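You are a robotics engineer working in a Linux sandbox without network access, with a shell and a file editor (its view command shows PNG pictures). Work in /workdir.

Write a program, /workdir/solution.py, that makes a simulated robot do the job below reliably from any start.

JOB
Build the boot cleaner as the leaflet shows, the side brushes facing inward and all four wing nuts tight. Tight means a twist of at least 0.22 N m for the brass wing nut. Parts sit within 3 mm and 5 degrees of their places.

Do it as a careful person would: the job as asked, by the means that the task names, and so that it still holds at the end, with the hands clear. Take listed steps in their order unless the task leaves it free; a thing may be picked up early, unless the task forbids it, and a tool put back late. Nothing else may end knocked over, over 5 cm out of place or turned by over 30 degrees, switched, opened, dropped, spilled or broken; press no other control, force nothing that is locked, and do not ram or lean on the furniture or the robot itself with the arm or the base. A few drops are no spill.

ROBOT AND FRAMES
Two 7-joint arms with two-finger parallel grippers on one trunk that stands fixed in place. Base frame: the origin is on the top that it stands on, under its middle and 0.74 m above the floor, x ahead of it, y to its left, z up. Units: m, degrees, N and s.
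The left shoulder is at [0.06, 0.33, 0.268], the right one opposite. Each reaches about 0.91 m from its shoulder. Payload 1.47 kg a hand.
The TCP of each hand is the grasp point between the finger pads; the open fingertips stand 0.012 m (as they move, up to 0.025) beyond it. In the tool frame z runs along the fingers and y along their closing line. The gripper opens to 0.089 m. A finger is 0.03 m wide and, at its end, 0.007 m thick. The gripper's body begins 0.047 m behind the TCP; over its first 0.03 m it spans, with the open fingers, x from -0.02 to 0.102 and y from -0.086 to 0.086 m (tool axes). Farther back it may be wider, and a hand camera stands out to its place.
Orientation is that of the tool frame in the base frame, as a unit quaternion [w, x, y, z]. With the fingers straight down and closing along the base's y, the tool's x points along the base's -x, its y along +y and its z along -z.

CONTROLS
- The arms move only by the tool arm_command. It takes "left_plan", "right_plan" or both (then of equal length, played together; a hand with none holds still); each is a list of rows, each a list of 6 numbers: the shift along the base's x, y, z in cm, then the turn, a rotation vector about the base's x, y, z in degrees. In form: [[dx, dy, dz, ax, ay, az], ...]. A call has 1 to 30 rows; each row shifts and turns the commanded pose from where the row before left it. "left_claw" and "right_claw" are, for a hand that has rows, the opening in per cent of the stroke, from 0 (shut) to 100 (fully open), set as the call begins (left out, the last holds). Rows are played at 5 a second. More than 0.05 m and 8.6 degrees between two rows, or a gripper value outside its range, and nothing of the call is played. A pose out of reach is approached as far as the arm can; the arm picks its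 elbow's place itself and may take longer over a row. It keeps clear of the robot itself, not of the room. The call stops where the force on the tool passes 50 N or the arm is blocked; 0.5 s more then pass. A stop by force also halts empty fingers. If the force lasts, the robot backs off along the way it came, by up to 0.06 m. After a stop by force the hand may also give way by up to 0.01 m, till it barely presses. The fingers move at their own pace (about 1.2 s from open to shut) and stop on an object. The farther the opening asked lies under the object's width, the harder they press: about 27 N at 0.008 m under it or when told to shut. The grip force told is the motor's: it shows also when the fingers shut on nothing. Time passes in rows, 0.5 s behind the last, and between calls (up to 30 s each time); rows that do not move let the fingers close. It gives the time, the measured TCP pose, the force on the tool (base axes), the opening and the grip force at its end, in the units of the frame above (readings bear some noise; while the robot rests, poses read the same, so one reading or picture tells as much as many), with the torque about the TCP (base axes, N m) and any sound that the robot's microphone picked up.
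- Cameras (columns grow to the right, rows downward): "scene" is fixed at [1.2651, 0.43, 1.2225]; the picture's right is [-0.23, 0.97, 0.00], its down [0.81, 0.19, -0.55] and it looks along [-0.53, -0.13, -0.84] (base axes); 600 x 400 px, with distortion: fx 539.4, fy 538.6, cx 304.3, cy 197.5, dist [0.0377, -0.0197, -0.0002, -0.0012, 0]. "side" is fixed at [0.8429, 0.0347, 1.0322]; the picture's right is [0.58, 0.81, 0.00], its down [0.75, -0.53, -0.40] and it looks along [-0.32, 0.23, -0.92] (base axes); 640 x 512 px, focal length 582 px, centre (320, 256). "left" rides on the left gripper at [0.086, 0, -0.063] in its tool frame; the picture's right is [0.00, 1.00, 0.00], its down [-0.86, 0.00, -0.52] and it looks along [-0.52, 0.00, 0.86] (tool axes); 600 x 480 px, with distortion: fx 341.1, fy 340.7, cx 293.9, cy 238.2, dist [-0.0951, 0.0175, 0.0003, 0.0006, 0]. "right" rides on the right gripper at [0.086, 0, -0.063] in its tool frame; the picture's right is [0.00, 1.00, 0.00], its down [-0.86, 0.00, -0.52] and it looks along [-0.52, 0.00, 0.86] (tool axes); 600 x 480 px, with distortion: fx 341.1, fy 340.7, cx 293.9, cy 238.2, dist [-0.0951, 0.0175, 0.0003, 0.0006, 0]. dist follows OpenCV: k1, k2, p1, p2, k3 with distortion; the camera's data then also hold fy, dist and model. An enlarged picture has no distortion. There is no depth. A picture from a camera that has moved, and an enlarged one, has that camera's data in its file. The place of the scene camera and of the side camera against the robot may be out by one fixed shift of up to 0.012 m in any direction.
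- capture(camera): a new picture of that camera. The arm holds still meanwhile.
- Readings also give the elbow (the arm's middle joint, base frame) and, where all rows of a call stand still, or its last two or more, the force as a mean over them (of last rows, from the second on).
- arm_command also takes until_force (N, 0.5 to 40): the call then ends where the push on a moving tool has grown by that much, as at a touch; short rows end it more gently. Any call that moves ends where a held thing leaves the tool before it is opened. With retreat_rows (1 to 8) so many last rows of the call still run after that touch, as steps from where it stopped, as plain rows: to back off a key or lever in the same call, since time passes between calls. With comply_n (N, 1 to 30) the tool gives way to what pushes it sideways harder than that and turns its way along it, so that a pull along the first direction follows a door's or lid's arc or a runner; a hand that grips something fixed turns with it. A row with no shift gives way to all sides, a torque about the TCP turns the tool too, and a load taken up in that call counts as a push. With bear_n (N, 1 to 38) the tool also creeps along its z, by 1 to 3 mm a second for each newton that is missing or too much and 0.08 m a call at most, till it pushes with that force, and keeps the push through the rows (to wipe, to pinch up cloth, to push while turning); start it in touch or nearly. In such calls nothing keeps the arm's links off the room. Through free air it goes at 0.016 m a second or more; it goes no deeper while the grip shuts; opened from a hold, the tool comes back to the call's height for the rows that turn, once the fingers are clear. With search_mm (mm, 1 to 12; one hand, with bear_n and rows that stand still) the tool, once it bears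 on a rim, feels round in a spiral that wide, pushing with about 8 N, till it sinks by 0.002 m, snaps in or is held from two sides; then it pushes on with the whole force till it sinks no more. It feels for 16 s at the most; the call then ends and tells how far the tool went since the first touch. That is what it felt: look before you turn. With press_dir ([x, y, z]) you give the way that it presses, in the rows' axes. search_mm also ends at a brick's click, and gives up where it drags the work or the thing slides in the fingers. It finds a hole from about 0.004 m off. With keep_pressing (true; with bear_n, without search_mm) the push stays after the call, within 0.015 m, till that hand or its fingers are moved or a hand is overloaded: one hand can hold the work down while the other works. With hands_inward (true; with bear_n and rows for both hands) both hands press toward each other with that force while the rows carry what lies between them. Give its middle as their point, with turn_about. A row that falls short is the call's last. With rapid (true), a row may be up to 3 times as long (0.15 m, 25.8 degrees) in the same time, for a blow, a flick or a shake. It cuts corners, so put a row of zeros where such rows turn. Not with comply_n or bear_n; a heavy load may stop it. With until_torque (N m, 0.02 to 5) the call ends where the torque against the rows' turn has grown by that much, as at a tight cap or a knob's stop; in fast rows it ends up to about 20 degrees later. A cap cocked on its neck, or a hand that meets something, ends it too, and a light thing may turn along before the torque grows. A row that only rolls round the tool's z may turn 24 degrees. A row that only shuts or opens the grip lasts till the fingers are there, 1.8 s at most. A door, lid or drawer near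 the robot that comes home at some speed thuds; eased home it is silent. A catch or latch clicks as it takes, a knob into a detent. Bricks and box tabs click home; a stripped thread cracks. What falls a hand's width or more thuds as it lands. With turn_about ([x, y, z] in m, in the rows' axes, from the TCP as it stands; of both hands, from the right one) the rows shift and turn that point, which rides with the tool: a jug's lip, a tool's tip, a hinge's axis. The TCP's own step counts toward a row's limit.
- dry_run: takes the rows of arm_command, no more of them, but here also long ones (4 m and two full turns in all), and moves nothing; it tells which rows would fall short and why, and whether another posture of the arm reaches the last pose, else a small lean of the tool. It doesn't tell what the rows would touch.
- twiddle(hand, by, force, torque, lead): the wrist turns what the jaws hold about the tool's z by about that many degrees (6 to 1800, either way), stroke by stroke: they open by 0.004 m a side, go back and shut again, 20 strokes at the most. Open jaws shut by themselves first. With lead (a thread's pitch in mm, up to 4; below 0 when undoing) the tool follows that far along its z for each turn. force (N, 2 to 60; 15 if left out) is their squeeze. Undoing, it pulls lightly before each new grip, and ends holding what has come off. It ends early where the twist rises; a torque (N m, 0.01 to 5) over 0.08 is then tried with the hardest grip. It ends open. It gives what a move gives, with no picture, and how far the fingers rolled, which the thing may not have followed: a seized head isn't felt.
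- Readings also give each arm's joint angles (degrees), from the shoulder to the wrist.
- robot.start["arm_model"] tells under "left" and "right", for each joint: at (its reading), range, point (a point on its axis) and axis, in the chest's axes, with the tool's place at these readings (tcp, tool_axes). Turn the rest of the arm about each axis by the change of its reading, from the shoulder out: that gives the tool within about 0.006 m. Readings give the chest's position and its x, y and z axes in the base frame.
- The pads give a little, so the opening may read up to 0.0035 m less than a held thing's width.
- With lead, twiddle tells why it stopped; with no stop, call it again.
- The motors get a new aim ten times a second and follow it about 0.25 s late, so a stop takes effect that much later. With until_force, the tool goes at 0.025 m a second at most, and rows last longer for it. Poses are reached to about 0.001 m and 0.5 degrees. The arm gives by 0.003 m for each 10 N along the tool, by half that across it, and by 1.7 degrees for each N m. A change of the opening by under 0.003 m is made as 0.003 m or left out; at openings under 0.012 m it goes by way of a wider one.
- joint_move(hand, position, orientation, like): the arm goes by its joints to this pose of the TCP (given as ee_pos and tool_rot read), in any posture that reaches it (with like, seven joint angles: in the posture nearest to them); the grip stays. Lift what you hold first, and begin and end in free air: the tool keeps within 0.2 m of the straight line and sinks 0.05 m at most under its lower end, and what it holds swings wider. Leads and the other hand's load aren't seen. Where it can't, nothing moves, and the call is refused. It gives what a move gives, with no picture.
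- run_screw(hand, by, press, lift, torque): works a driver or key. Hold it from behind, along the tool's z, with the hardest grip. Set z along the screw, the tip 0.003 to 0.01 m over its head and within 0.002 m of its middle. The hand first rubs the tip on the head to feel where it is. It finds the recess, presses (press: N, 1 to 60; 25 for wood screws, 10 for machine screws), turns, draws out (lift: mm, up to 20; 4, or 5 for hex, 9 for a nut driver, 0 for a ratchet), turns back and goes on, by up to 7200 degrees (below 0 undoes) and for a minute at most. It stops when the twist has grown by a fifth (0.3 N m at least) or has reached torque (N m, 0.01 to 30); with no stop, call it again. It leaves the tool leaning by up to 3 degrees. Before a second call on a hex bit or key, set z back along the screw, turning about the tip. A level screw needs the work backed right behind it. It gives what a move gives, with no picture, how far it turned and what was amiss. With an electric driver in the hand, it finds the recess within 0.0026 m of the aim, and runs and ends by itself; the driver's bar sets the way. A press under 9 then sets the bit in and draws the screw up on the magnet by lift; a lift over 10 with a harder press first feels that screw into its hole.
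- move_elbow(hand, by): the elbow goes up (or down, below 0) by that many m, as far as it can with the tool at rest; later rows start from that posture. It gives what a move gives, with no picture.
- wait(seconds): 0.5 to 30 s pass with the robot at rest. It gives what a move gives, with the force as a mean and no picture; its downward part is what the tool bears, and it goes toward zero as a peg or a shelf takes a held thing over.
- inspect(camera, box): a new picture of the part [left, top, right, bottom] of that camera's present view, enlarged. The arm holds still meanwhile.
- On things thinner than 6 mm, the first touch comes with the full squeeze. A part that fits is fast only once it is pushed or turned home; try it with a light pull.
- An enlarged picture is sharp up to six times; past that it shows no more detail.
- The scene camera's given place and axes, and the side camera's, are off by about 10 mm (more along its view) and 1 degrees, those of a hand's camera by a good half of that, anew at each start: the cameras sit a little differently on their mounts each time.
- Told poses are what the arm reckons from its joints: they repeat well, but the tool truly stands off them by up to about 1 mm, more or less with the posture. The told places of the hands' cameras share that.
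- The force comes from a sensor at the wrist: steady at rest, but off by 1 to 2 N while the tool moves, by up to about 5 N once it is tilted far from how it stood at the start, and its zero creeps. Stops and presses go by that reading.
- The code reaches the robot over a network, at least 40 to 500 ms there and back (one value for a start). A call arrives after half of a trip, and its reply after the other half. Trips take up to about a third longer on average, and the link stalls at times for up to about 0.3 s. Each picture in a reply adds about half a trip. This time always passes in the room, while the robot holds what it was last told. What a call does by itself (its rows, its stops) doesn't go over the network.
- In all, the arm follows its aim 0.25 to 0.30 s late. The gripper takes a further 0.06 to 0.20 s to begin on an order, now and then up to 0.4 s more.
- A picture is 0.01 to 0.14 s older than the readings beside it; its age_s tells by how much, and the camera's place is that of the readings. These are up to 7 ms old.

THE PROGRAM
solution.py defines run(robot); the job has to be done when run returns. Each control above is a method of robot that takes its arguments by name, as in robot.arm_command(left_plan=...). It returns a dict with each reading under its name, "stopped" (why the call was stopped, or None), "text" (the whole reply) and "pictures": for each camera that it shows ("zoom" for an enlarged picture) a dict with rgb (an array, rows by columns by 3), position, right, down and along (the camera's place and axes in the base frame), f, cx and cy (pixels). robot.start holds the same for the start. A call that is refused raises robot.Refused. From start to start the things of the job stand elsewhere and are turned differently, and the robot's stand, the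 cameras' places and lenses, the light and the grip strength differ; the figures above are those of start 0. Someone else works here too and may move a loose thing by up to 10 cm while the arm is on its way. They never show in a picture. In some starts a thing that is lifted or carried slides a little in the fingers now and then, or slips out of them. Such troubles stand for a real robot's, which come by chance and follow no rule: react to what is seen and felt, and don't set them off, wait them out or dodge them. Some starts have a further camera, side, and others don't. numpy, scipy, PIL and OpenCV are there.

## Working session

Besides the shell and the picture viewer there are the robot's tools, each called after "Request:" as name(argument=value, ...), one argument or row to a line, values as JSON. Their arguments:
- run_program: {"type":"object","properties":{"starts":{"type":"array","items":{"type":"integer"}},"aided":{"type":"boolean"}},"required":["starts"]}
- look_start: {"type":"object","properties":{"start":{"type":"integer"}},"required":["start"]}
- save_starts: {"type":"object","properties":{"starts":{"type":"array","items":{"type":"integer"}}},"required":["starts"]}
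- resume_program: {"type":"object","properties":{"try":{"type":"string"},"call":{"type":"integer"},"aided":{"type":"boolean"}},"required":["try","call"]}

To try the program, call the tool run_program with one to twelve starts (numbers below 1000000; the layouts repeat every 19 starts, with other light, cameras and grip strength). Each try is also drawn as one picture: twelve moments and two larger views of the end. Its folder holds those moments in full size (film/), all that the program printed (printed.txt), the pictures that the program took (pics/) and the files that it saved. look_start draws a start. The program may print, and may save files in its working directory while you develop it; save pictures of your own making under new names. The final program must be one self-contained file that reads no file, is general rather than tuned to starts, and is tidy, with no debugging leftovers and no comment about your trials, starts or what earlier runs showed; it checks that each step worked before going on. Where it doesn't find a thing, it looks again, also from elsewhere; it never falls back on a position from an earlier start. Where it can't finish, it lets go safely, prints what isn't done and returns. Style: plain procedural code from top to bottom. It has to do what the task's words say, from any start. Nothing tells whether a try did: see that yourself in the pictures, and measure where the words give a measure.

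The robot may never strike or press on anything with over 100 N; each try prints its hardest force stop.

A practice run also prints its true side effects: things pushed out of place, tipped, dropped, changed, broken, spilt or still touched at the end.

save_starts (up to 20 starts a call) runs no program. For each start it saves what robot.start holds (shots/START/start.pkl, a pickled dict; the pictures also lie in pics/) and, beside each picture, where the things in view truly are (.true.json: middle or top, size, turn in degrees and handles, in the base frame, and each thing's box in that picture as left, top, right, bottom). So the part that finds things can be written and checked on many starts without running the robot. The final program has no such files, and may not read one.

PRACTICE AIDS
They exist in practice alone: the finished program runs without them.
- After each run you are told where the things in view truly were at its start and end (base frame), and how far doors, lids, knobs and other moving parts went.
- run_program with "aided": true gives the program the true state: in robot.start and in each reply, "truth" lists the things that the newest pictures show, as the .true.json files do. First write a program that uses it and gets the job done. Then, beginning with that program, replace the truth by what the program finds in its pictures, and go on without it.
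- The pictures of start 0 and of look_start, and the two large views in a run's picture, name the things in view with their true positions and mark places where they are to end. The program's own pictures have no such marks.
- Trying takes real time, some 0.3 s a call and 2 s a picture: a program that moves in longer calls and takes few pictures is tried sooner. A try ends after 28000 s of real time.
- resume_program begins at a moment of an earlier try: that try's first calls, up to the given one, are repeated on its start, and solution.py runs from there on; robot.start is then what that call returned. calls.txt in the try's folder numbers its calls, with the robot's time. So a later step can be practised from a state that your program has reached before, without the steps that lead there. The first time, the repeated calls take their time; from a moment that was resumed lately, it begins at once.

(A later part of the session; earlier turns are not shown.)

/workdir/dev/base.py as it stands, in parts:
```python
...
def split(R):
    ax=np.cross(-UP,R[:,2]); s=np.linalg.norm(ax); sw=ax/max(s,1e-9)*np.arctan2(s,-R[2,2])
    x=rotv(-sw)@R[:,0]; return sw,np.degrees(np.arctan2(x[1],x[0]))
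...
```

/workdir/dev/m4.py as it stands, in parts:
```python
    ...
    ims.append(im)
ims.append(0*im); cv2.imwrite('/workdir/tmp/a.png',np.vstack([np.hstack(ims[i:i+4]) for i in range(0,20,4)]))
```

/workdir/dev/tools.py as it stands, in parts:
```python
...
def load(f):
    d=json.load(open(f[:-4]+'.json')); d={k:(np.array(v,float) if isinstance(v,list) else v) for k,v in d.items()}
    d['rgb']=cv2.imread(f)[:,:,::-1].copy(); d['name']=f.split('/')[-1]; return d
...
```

Request:
run_program(
  starts=[24,26,27,30,32,33,34,35,36,37],
  aided=true,
)

```text
start 24: the program ran to its end; ended at 97 s after 68 calls; force stops 0; side effects: none; picture: runs/015_start24/film.png
truly, at the start (base frame, m): sole brush middle [0.385, 0.223, 0.03], turned 45.0 degrees; sole brush middle [0.342, 0.179, 0.03], turned 45.0 degrees; sole brush middle [0.654, 0.491, 0.03], turned 45.0 degrees; sole brush middle [0.698, 0.535, 0.03], turned 45.0 degrees; side brush middle [0.291, 0.128, 0.029], turned 45.0 degrees; top rail middle [0.243, 0.08, 0.021], turned 45.0 degrees; side brush middle [0.749, 0.586, 0.029], turned -135.0 degrees; top rail middle [0.797, 0.634, 0.021], turned 45.0 degrees; spacer sleeve middle [0.5, 0.122, 0.034], turned 179.0 degrees; spacer sleeve middle [0.57, 0.216, 0.034], turned 129.0 degrees; spacer sleeve middle [0.679, 0.301, 0.034], turned 88.0 degrees; spacer sleeve middle [0.798, 0.477, 0.034], turned 102.0 degrees; brass wing nut middle [0.394, -0.002, 0.017], turned -161.0 degrees; brass wing nut middle [0.544, 0.163, 0.02], turned 45.0 degrees; brass wing nut middle [0.646, 0.167, 0.008], turned -38.0 degrees; brass wing nut middle [0.672, 0.219, 0.017], turned 91.0 degrees
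truly, at the end (base frame, m): sole brush middle [0.385, 0.223, 0.03], turned 45.0 degrees; sole brush middle [0.342, 0.179, 0.03], turned 45.0 degrees; sole brush middle [0.654, 0.491, 0.03], turned 45.0 degrees; sole brush middle [0.698, 0.535, 0.03], turned 45.0 degrees; side brush middle [0.291, 0.128, 0.029], turned 45.0 degrees; top rail middle [0.243, 0.08, 0.021], turned 45.0 degrees; side brush middle [0.749, 0.586, 0.029], turned -135.0 degrees; top rail middle [0.797, 0.634, 0.021], turned 45.0 degrees; spacer sleeve middle [0.5, 0.122, 0.034], turned 179.0 degrees; spacer sleeve middle [0.57, 0.216, 0.034], turned 129.0 degrees; spacer sleeve middle [0.679, 0.301, 0.034], turned 88.0 degrees; spacer sleeve middle [0.798, 0.477, 0.034], turned 102.0 degrees; brass wing nut middle [0.394, -0.002, 0.017], turned -161.0 degrees; brass wing nut middle [0.544, 0.163, 0.02], turned 45.0 degrees; brass wing nut middle [0.646, 0.167, 0.008], turned -38.0 degrees; brass wing nut middle [0.672, 0.219, 0.017], turned 91.0 degrees

start 26: the program ran to its end; ended at 90 s after 67 calls; force stops 0; side effects: none; picture: runs/015_start26/film.png
truly, at the start (base frame, m): sole brush middle [0.385, 0.223, 0.03], turned 45.0 degrees; sole brush middle [0.342, 0.179, 0.03], turned 45.0 degrees; sole brush middle [0.654, 0.491, 0.03], turned 45.0 degrees; sole brush middle [0.698, 0.535, 0.03], turned 45.0 degrees; side brush middle [0.291, 0.128, 0.029], turned 45.0 degrees; top rail middle [0.243, 0.08, 0.021], turned 45.0 degrees; side brush middle [0.749, 0.586, 0.029], turned -135.0 degrees; top rail middle [0.797, 0.634, 0.021], turned 45.0 degrees; spacer sleeve middle [0.423, 0.088, 0.034], turned -176.0 degrees; spacer sleeve middle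 [0.392, 0.04, 0.034], turned -66.0 degrees; spacer sleeve middle [0.804, 0.482, 0.034], turned -17.0 degrees; spacer sleeve middle [0.699, 0.338, 0.034], turned -106.0 degrees; brass wing nut middle [0.461, 0.037, 0.017], turned -71.0 degrees; brass wing nut middle [0.544, 0.119, 0.017], turned -5.0 degrees; brass wing nut middle [0.684, 0.194, 0.011], turned -127.0 degrees; brass wing nut middle [0.619, 0.164, 0.017], turned -175.0 degrees
truly, at the end (base frame, m): sole brush middle [0.385, 0.223, 0.03], turned 45.0 degrees; sole brush middle [0.342, 0.179, 0.03], turned 45.0 degrees; sole brush middle [0.654, 0.491, 0.03], turned 45.0 degrees; sole brush middle [0.698, 0.535, 0.03], turned 45.0 degrees; side brush middle [0.291, 0.128, 0.029], turned 45.0 degrees; top rail middle [0.243, 0.08, 0.021], turned 45.0 degrees; side brush middle [0.749, 0.586, 0.029], turned -135.0 degrees; top rail middle [0.797, 0.634, 0.021], turned 45.0 degrees; spacer sleeve middle [0.423, 0.088, 0.034], turned -176.0 degrees; spacer sleeve middle [0.392, 0.04, 0.034], turned -66.0 degrees; spacer sleeve middle [0.804, 0.482, 0.034], turned -17.0 degrees; spacer sleeve middle [0.699, 0.338, 0.034], turned -106.0 degrees; brass wing nut middle [0.461, 0.037, 0.017], turned -71.0 degrees; brass wing nut middle [0.544, 0.119, 0.017], turned -5.0 degrees; brass wing nut middle [0.684, 0.194, 0.011], turned -127.0 degrees; brass wing nut middle [0.619, 0.164, 0.017], turned -175.0 degrees

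start 27: the program ran to its end; ended at 80 s after 65 calls; force stops 0; side effects: none; picture: runs/015_start27/film.png
truly, at the start (base frame, m): sole brush middle [0.385, 0.223, 0.03], turned 45.0 degrees; sole brush middle [0.342, 0.179, 0.03], turned 45.0 degrees; sole brush middle [0.654, 0.491, 0.03], turned 45.0 degrees; sole brush middle [0.698, 0.535, 0.03], turned 45.0 degrees; side brush middle [0.291, 0.128, 0.029], turned 45.0 degrees; top rail middle [0.243, 0.08, 0.021], turned 45.0 degrees; side brush middle [0.675, 0.637, 0.029], turned -136.0 degrees; top rail middle [0.797, 0.634, 0.021], turned 45.0 degrees; spacer sleeve middle [0.682, 0.31, 0.034], turned 109.0 degrees; spacer sleeve middle [0.397, 0.08, 0.034], turned 27.0 degrees; spacer sleeve middle [0.744, 0.372, 0.034], turned -29.0 degrees; spacer sleeve middle [0.796, 0.488, 0.034], turned -49.0 degrees; brass wing nut middle [0.377, -0.012, 0.017], turned 2.0 degrees; brass wing nut middle [0.753, 0.313, 0.017], turned -17.0 degrees; brass wing nut middle [0.714, 0.258, 0.017], turned -58.0 degrees; brass wing nut middle [0.826, 0.37, 0.017], turned 105.0 degrees
truly, at the end (base frame, m): sole brush middle [0.385, 0.223, 0.03], turned 45.0 degrees; sole brush middle [0.342, 0.179, 0.03], turned 45.0 degrees; sole brush middle [0.654, 0.491, 0.03], turned 45.0 degrees; sole brush middle [0.698, 0.535, 0.03], turned 45.0 degrees; side brush middle [0.291, 0.128, 0.029], turned 45.0 degrees; top rail middle [0.243, 0.08, 0.021], turned 45.0 degrees; side brush middle [0.675, 0.637, 0.029], turned -136.0 degrees; top rail middle [0.797, 0.634, 0.021], turned 45.0 degrees; spacer sleeve middle [0.682, 0.31, 0.034], turned 109.0 degrees; spacer sleeve middle [0.397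, 0.08, 0.034], turned 27.0 degrees; spacer sleeve middle [0.744, 0.372, 0.034], turned -29.0 degrees; spacer sleeve middle [0.796, 0.488, 0.034], turned -49.0 degrees; brass wing nut middle [0.377, -0.012, 0.017], turned 2.0 degrees; brass wing nut middle [0.753, 0.313, 0.017], turned -17.0 degrees; brass wing nut middle [0.714, 0.258, 0.017], turned -58.0 degrees; brass wing nut middle [0.826, 0.37, 0.017], turned 105.0 degrees

start 30: the program ran to its end; ended at 82 s after 66 calls; force stops 0; side effects: none; picture: runs/015_start30/film.png
truly, at the start (base frame, m): sole brush middle [0.375, 0.18, 0.03], turned 37.0 degrees; sole brush middle [0.271, 0.179, 0.03], turned 45.0 degrees; sole brush middle [0.583, 0.491, 0.03], turned 45.0 degrees; sole brush middle [0.627, 0.535, 0.03], turned 45.0 degrees; side brush middle [0.22, 0.128, 0.029], turned 45.0 degrees; top rail middle [0.172, 0.08, 0.021], turned 45.0 degrees; side brush middle [0.678, 0.586, 0.029], turned -135.0 degrees; top rail middle [0.726, 0.634, 0.021], turned 45.0 degrees; spacer sleeve middle [0.47, 0.175, 0.034], turned -123.0 degrees; spacer sleeve middle [0.324, 0.024, 0.034], turned 5.0 degrees; spacer sleeve middle [0.653, 0.397, 0.034], turned 50.0 degrees; spacer sleeve middle [0.539, 0.247, 0.034], turned -60.0 degrees; brass wing nut middle [0.427, 0.061, 0.017], turned -135.0 degrees; brass wing nut middle [0.258, -0.002, 0.017], turned -140.0 degrees; brass wing nut middle [0.616, 0.28, 0.017], turned 35.0 degrees; brass wing nut middle [0.705, 0.328, 0.017], turned -17.0 degrees
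truly, at the end (base frame, m): sole brush middle [0.375, 0.18, 0.03], turned 37.0 degrees; sole brush middle [0.271, 0.179, 0.03], turned 45.0 degrees; sole brush middle [0.583, 0.491, 0.03], turned 45.0 degrees; sole brush middle [0.627, 0.535, 0.03], turned 45.0 degrees; side brush middle [0.22, 0.128, 0.029], turned 45.0 degrees; top rail middle [0.172, 0.08, 0.021], turned 45.0 degrees; side brush middle [0.678, 0.586, 0.029], turned -135.0 degrees; top rail middle [0.726, 0.634, 0.021], turned 45.0 degrees; spacer sleeve middle [0.47, 0.175, 0.034], turned -123.0 degrees; spacer sleeve middle [0.324, 0.024, 0.034], turned 5.0 degrees; spacer sleeve middle [0.653, 0.397, 0.034], turned 50.0 degrees; spacer sleeve middle [0.539, 0.247, 0.034], turned -60.0 degrees; brass wing nut middle [0.427, 0.061, 0.017], turned -135.0 degrees; brass wing nut middle [0.258, -0.002, 0.017], turned -140.0 degrees; brass wing nut middle [0.616, 0.28, 0.017], turned 35.0 degrees; brass wing nut middle [0.705, 0.328, 0.017], turned -17.0 degrees

start 32: the program ran to its end; ended at 74 s after 67 calls; force stops 0; side effects: none; picture: runs/015_start32/film.png
truly, at the start (base frame, m): sole brush middle [0.423, 0.177, 0.03], turned -127.0 degrees; sole brush middle [0.342, 0.179, 0.03], turned 45.0 degrees; sole brush middle [0.654, 0.491, 0.03], turned 45.0 degrees; sole brush middle [0.698, 0.535, 0.03], turned 45.0 degrees; side brush middle [0.291, 0.128, 0.029], turned 45.0 degrees; top rail middle [0.243, 0.08, 0.021], turned 45.0 degrees; side brush middle [0.749, 0.586, 0.029], turned -135.0 degrees; top rail middle [0.797, 0.634, 0.021], turned 45.0 degrees; spacer sleeve middle [0.577, 0.197, 0.034], turned 100.0 degrees; spacer sleeve middle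 [0.401, 0.07, 0.034], turned 78.0 degrees; spacer sleeve middle [0.663, 0.322, 0.034], turned 107.0 degrees; spacer sleeve middle [0.792, 0.438, 0.034], turned 45.0 degrees; brass wing nut middle [0.628, 0.229, 0.017], turned 120.0 degrees; brass wing nut middle [0.365, -0.007, 0.017], turned -45.0 degrees; brass wing nut middle [0.724, 0.315, 0.017], turned 69.0 degrees; brass wing nut middle [0.584, 0.101, 0.011], turned -114.0 degrees
truly, at the end (base frame, m): sole brush middle [0.423, 0.177, 0.03], turned -127.0 degrees; sole brush middle [0.342, 0.179, 0.03], turned 45.0 degrees; sole brush middle [0.654, 0.491, 0.03], turned 45.0 degrees; sole brush middle [0.698, 0.535, 0.03], turned 45.0 degrees; side brush middle [0.291, 0.128, 0.029], turned 45.0 degrees; top rail middle [0.243, 0.08, 0.021], turned 45.0 degrees; side brush middle [0.749, 0.586, 0.029], turned -135.0 degrees; top rail middle [0.797, 0.634, 0.021], turned 45.0 degrees; spacer sleeve middle [0.577, 0.197, 0.034], turned 100.0 degrees; spacer sleeve middle [0.401, 0.07, 0.034], turned 78.0 degrees; spacer sleeve middle [0.663, 0.322, 0.034], turned 107.0 degrees; spacer sleeve middle [0.792, 0.438, 0.034], turned 45.0 degrees; brass wing nut middle [0.628, 0.229, 0.017], turned 120.0 degrees; brass wing nut middle [0.365, -0.007, 0.017], turned -45.0 degrees; brass wing nut middle [0.724, 0.315, 0.017], turned 69.0 degrees; brass wing nut middle [0.584, 0.101, 0.011], turned -114.0 degrees

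start 33: the program ran to its end; ended at 81 s after 66 calls; force stops 0; side effects: none; picture: runs/015_start33/film.png
truly, at the start (base frame, m): sole brush middle [0.315, 0.223, 0.03], turned 45.0 degrees; sole brush middle [0.271, 0.179, 0.03], turned 45.0 degrees; sole brush middle [0.583, 0.491, 0.03], turned 45.0 degrees; sole brush middle [0.627, 0.535, 0.03], turned 45.0 degrees; side brush middle [0.22, 0.128, 0.029], turned 45.0 degrees; top rail middle [0.172, 0.08, 0.021], turned 45.0 degrees; side brush middle [0.678, 0.586, 0.029], turned -135.0 degrees; top rail middle [0.726, 0.634, 0.021], turned 45.0 degrees; spacer sleeve middle [0.433, 0.165, 0.034], turned 66.0 degrees; spacer sleeve middle [0.353, 0.087, 0.034], turned 152.0 degrees; spacer sleeve middle [0.679, 0.396, 0.034], turned 45.0 degrees; spacer sleeve middle [0.721, 0.465, 0.034], turned -144.0 degrees; brass wing nut middle [0.386, 0.0, 0.017], turned 177.0 degrees; brass wing nut middle [0.27, -0.004, 0.017], turned -49.0 degrees; brass wing nut middle [0.618, 0.255, 0.017], turned 115.0 degrees; brass wing nut middle [0.786, 0.53, 0.017], turned 168.0 degrees
truly, at the end (base frame, m): sole brush middle [0.315, 0.223, 0.03], turned 45.0 degrees; sole brush middle [0.271, 0.179, 0.03], turned 45.0 degrees; sole brush middle [0.583, 0.491, 0.03], turned 45.0 degrees; sole brush middle [0.627, 0.535, 0.03], turned 45.0 degrees; side brush middle [0.22, 0.128, 0.029], turned 45.0 degrees; top rail middle [0.172, 0.08, 0.021], turned 45.0 degrees; side brush middle [0.678, 0.586, 0.029], turned -135.0 degrees; top rail middle [0.726, 0.634, 0.021], turned 45.0 degrees; spacer sleeve middle [0.433, 0.165, 0.034], turned 66.0 degrees; spacer sleeve middle [0.353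, 0.087, 0.034], turned 152.0 degrees; spacer sleeve middle [0.679, 0.396, 0.034], turned 45.0 degrees; spacer sleeve middle [0.721, 0.465, 0.034], turned -144.0 degrees; brass wing nut middle [0.386, 0.0, 0.017], turned 177.0 degrees; brass wing nut middle [0.27, -0.004, 0.017], turned -49.0 degrees; brass wing nut middle [0.618, 0.255, 0.017], turned 115.0 degrees; brass wing nut middle [0.786, 0.53, 0.017], turned 168.0 degrees

start 34: the program ran to its end; ended at 82 s after 68 calls; force stops 0; side effects: none; picture: runs/015_start34/film.png
truly, at the start (base frame, m): sole brush middle [0.385, 0.223, 0.03], turned 45.0 degrees; sole brush middle [0.342, 0.179, 0.03], turned 45.0 degrees; sole brush middle [0.654, 0.491, 0.03], turned 45.0 degrees; sole brush middle [0.698, 0.535, 0.03], turned 45.0 degrees; side brush middle [0.291, 0.128, 0.029], turned 45.0 degrees; top rail middle [0.243, 0.08, 0.021], turned 45.0 degrees; side brush middle [0.696, 0.648, 0.029], turned -137.0 degrees; top rail middle [0.797, 0.634, 0.021], turned 45.0 degrees; spacer sleeve middle [0.434, 0.12, 0.034], turned -83.0 degrees; spacer sleeve middle [0.376, 0.051, 0.034], turned 28.0 degrees; spacer sleeve middle [0.709, 0.4, 0.034], turned -90.0 degrees; spacer sleeve middle [0.615, 0.277, 0.034], turned 45.0 degrees; brass wing nut middle [0.646, 0.235, 0.017], turned 135.0 degrees; brass wing nut middle [0.421, 0.001, 0.017], turned -138.0 degrees; brass wing nut middle [0.786, 0.309, 0.011], turned -99.0 degrees; brass wing nut middle [0.626, 0.162, 0.01], turned -121.0 degrees
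truly, at the end (base frame, m): sole brush middle [0.385, 0.223, 0.03], turned 45.0 degrees; sole brush middle [0.342, 0.179, 0.03], turned 45.0 degrees; sole brush middle [0.654, 0.491, 0.03], turned 45.0 degrees; sole brush middle [0.698, 0.535, 0.03], turned 45.0 degrees; side brush middle [0.291, 0.128, 0.029], turned 45.0 degrees; top rail middle [0.243, 0.08, 0.021], turned 45.0 degrees; side brush middle [0.696, 0.648, 0.029], turned -137.0 degrees; top rail middle [0.797, 0.634, 0.021], turned 45.0 degrees; spacer sleeve middle [0.434, 0.12, 0.034], turned -83.0 degrees; spacer sleeve middle [0.376, 0.051, 0.034], turned 28.0 degrees; spacer sleeve middle [0.709, 0.4, 0.034], turned -90.0 degrees; spacer sleeve middle [0.615, 0.277, 0.034], turned 45.0 degrees; brass wing nut middle [0.646, 0.235, 0.017], turned 135.0 degrees; brass wing nut middle [0.421, 0.001, 0.017], turned -138.0 degrees; brass wing nut middle [0.786, 0.309, 0.011], turned -99.0 degrees; brass wing nut middle [0.626, 0.162, 0.01], turned -121.0 degrees

start 35: the program ran to its end; ended at 83 s after 65 calls; force stops 0; side effects: none; picture: runs/015_start35/film.png
truly, at the start (base frame, m): sole brush middle [0.3, 0.236, 0.03], turned -143.0 degrees; sole brush middle [0.271, 0.179, 0.03], turned 45.0 degrees; sole brush middle [0.583, 0.491, 0.03], turned 45.0 degrees; sole brush middle [0.627, 0.535, 0.03], turned 45.0 degrees; side brush middle [0.22, 0.128, 0.029], turned 45.0 degrees; top rail middle [0.172, 0.08, 0.021], turned 45.0 degrees; side brush middle [0.814, 0.43, 0.029], turned -50.0 degrees; top rail middle [0.726, 0.634, 0.021], turned 45.0 degrees; spacer sleeve middle [0.379, 0.091, 0.034], turned 160.0 degrees; spacer sleeve middle [0.308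, 0.04, 0.034], turned -152.0 degrees; spacer sleeve middle [0.681, 0.424, 0.034], turned 130.0 degrees; spacer sleeve middle [0.721, 0.438, 0.034], turned 45.0 degrees; brass wing nut middle [0.565, 0.185, 0.017], turned 111.0 degrees; brass wing nut middle [0.717, 0.349, 0.017], turned 73.0 degrees; brass wing nut middle [0.476, 0.129, 0.017], turned -165.0 degrees; brass wing nut middle [0.655, 0.283, 0.017], turned 138.0 degrees
truly, at the end (base frame, m): sole brush middle [0.3, 0.236, 0.03], turned -143.0 degrees; sole brush middle [0.271, 0.179, 0.03], turned 45.0 degrees; sole brush middle [0.583, 0.491, 0.03], turned 45.0 degrees; sole brush middle [0.627, 0.535, 0.03], turned 45.0 degrees; side brush middle [0.22, 0.128, 0.029], turned 45.0 degrees; top rail middle [0.172, 0.08, 0.021], turned 45.0 degrees; side brush middle [0.814, 0.43, 0.029], turned -50.0 degrees; top rail middle [0.726, 0.634, 0.021], turned 45.0 degrees; spacer sleeve middle [0.379, 0.091, 0.034], turned 160.0 degrees; spacer sleeve middle [0.308, 0.04, 0.034], turned -152.0 degrees; spacer sleeve middle [0.681, 0.424, 0.034], turned 130.0 degrees; spacer sleeve middle [0.721, 0.438, 0.034], turned 45.0 degrees; brass wing nut middle [0.565, 0.185, 0.017], turned 111.0 degrees; brass wing nut middle [0.717, 0.349, 0.017], turned 73.0 degrees; brass wing nut middle [0.476, 0.129, 0.017], turned -165.0 degrees; brass wing nut middle [0.655, 0.283, 0.017], turned 138.0 degrees

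start 36: the program ran to its end; ended at 102 s after 68 calls; force stops 0; side effects: none; picture: runs/015_start36/film.png
truly, at the start (base frame, m): sole brush middle [0.35, 0.258, 0.03], turned 45.0 degrees; sole brush middle [0.306, 0.214, 0.03], turned 45.0 degrees; sole brush middle [0.619, 0.527, 0.03], turned 45.0 degrees; sole brush middle [0.663, 0.571, 0.03], turned 45.0 degrees; side brush middle [0.255, 0.163, 0.029], turned 45.0 degrees; top rail middle [0.207, 0.115, 0.021], turned 45.0 degrees; side brush middle [0.659, 0.672, 0.029], turned -132.0 degrees; top rail middle [0.762, 0.67, 0.021], turned 45.0 degrees; spacer sleeve middle [0.445, 0.163, 0.034], turned 45.0 degrees; spacer sleeve middle [0.368, 0.065, 0.034], turned 55.0 degrees; spacer sleeve middle [0.684, 0.449, 0.034], turned -65.0 degrees; spacer sleeve middle [0.705, 0.408, 0.034], turned -114.0 degrees; brass wing nut middle [0.509, 0.128, 0.017], turned -13.0 degrees; brass wing nut middle [0.28, 0.025, 0.017], turned 10.0 degrees; brass wing nut middle [0.587, 0.242, 0.017], turned -37.0 degrees; brass wing nut middle [0.732, 0.318, 0.008], turned -7.0 degrees
truly, at the end (base frame, m): sole brush middle [0.35, 0.258, 0.03], turned 45.0 degrees; sole brush middle [0.306, 0.214, 0.03], turned 45.0 degrees; sole brush middle [0.619, 0.527, 0.03], turned 45.0 degrees; sole brush middle [0.663, 0.571, 0.03], turned 45.0 degrees; side brush middle [0.255, 0.163, 0.029], turned 45.0 degrees; top rail middle [0.207, 0.115, 0.021], turned 45.0 degrees; side brush middle [0.659, 0.672, 0.029], turned -132.0 degrees; top rail middle [0.762, 0.67, 0.021], turned 45.0 degrees; spacer sleeve middle [0.445, 0.163, 0.034], turned 45.0 degrees; spacer sleeve middle [0.368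, 0.065, 0.034], turned 55.0 degrees; spacer sleeve middle [0.684, 0.449, 0.034], turned -65.0 degrees; spacer sleeve middle [0.705, 0.408, 0.034], turned -114.0 degrees; brass wing nut middle [0.509, 0.128, 0.017], turned -13.0 degrees; brass wing nut middle [0.28, 0.025, 0.017], turned 10.0 degrees; brass wing nut middle [0.587, 0.242, 0.017], turned -37.0 degrees; brass wing nut middle [0.732, 0.318, 0.008], turned -7.0 degrees

start 37: the program ran to its end; ended at 84 s after 68 calls; force stops 0; side effects: none; picture: runs/015_start37/film.png
truly, at the start (base frame, m): sole brush middle [0.315, 0.223, 0.03], turned 45.0 degrees; sole brush middle [0.271, 0.179, 0.03], turned 45.0 degrees; sole brush middle [0.583, 0.491, 0.03], turned 45.0 degrees; sole brush middle [0.627, 0.535, 0.03], turned 45.0 degrees; side brush middle [0.22, 0.128, 0.029], turned 45.0 degrees; top rail middle [0.172, 0.08, 0.021], turned 45.0 degrees; side brush middle [0.623, 0.639, 0.029], turned -127.0 degrees; top rail middle [0.726, 0.634, 0.021], turned 45.0 degrees; spacer sleeve middle [0.32, 0.042, 0.034], turned -137.0 degrees; spacer sleeve middle [0.392, 0.136, 0.034], turned 99.0 degrees; spacer sleeve middle [0.645, 0.383, 0.034], turned 35.0 degrees; spacer sleeve middle [0.684, 0.418, 0.034], turned -112.0 degrees; brass wing nut middle [0.463, 0.114, 0.017], turned 89.0 degrees; brass wing nut middle [0.441, 0.046, 0.01], turned -124.0 degrees; brass wing nut middle [0.79, 0.463, 0.017], turned 179.0 degrees; brass wing nut middle [0.554, 0.173, 0.017], turned -7.0 degrees
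truly, at the end (base frame, m): sole brush middle [0.315, 0.223, 0.03], turned 45.0 degrees; sole brush middle [0.271, 0.179, 0.03], turned 45.0 degrees; sole brush middle [0.583, 0.491, 0.03], turned 45.0 degrees; sole brush middle [0.627, 0.535, 0.03], turned 45.0 degrees; side brush middle [0.22, 0.128, 0.029], turned 45.0 degrees; top rail middle [0.172, 0.08, 0.021], turned 45.0 degrees; side brush middle [0.623, 0.639, 0.029], turned -127.0 degrees; top rail middle [0.726, 0.634, 0.021], turned 45.0 degrees; spacer sleeve middle [0.32, 0.042, 0.034], turned -137.0 degrees; spacer sleeve middle [0.392, 0.136, 0.034], turned 99.0 degrees; spacer sleeve middle [0.645, 0.383, 0.034], turned 35.0 degrees; spacer sleeve middle [0.684, 0.418, 0.034], turned -112.0 degrees; brass wing nut middle [0.463, 0.114, 0.017], turned 89.0 degrees; brass wing nut middle [0.441, 0.046, 0.01], turned -124.0 degrees; brass wing nut middle [0.79, 0.463, 0.017], turned 179.0 degrees; brass wing nut middle [0.554, 0.173, 0.017], turned -7.0 degrees
```

```bash
cd /workdir; cat > dev/data.py <<'E'
import pickle,glob,cv2,numpy as np
def logs(pat='01[45]_start*'):
    for f in sorted(glob.glob(f'/workdir/runs/{pat}/log.pkl')):
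        L=pickle.load(open(f,'rb'))
        for e in L:
            if 'png' in e: e['pic']['rgb']=cv2.imdecode(np.frombuffer(e.pop('png'),np.uint8),1)[:,:,::-1].copy()
        yield f.split('/')[-2],L
def montage(ims,n,out,size=(600,480)):
    ims=[cv2.resize(i,size,interpolation=cv2.INTER_AREA) for i in ims]
    while len(ims)%n: ims.append(0*ims[0])
    cv2.imwrite(out,np.vstack([np.hstack(ims[i:i+n]) for i in range(0,len(ims),n)])[:,:,::-1])
E
python3 - <<'E'
import sys; sys.path.insert(0,'/workdir/dev')
from data import *
ims=[]
for k,(n,L) in enumerate(logs()):
    s=[e for e in L if e['tag']=='survey']; im=s[(0,2,0,2,1)[k%5]]['pic']['rgb'].copy(); cv2.putText(im,n,(5,20),0,.7,(255,0,0),2); ims.append(im)
montage(ims[:12],4,'/workdir/tmp/a.png')
E
```

```text
(no output)
```

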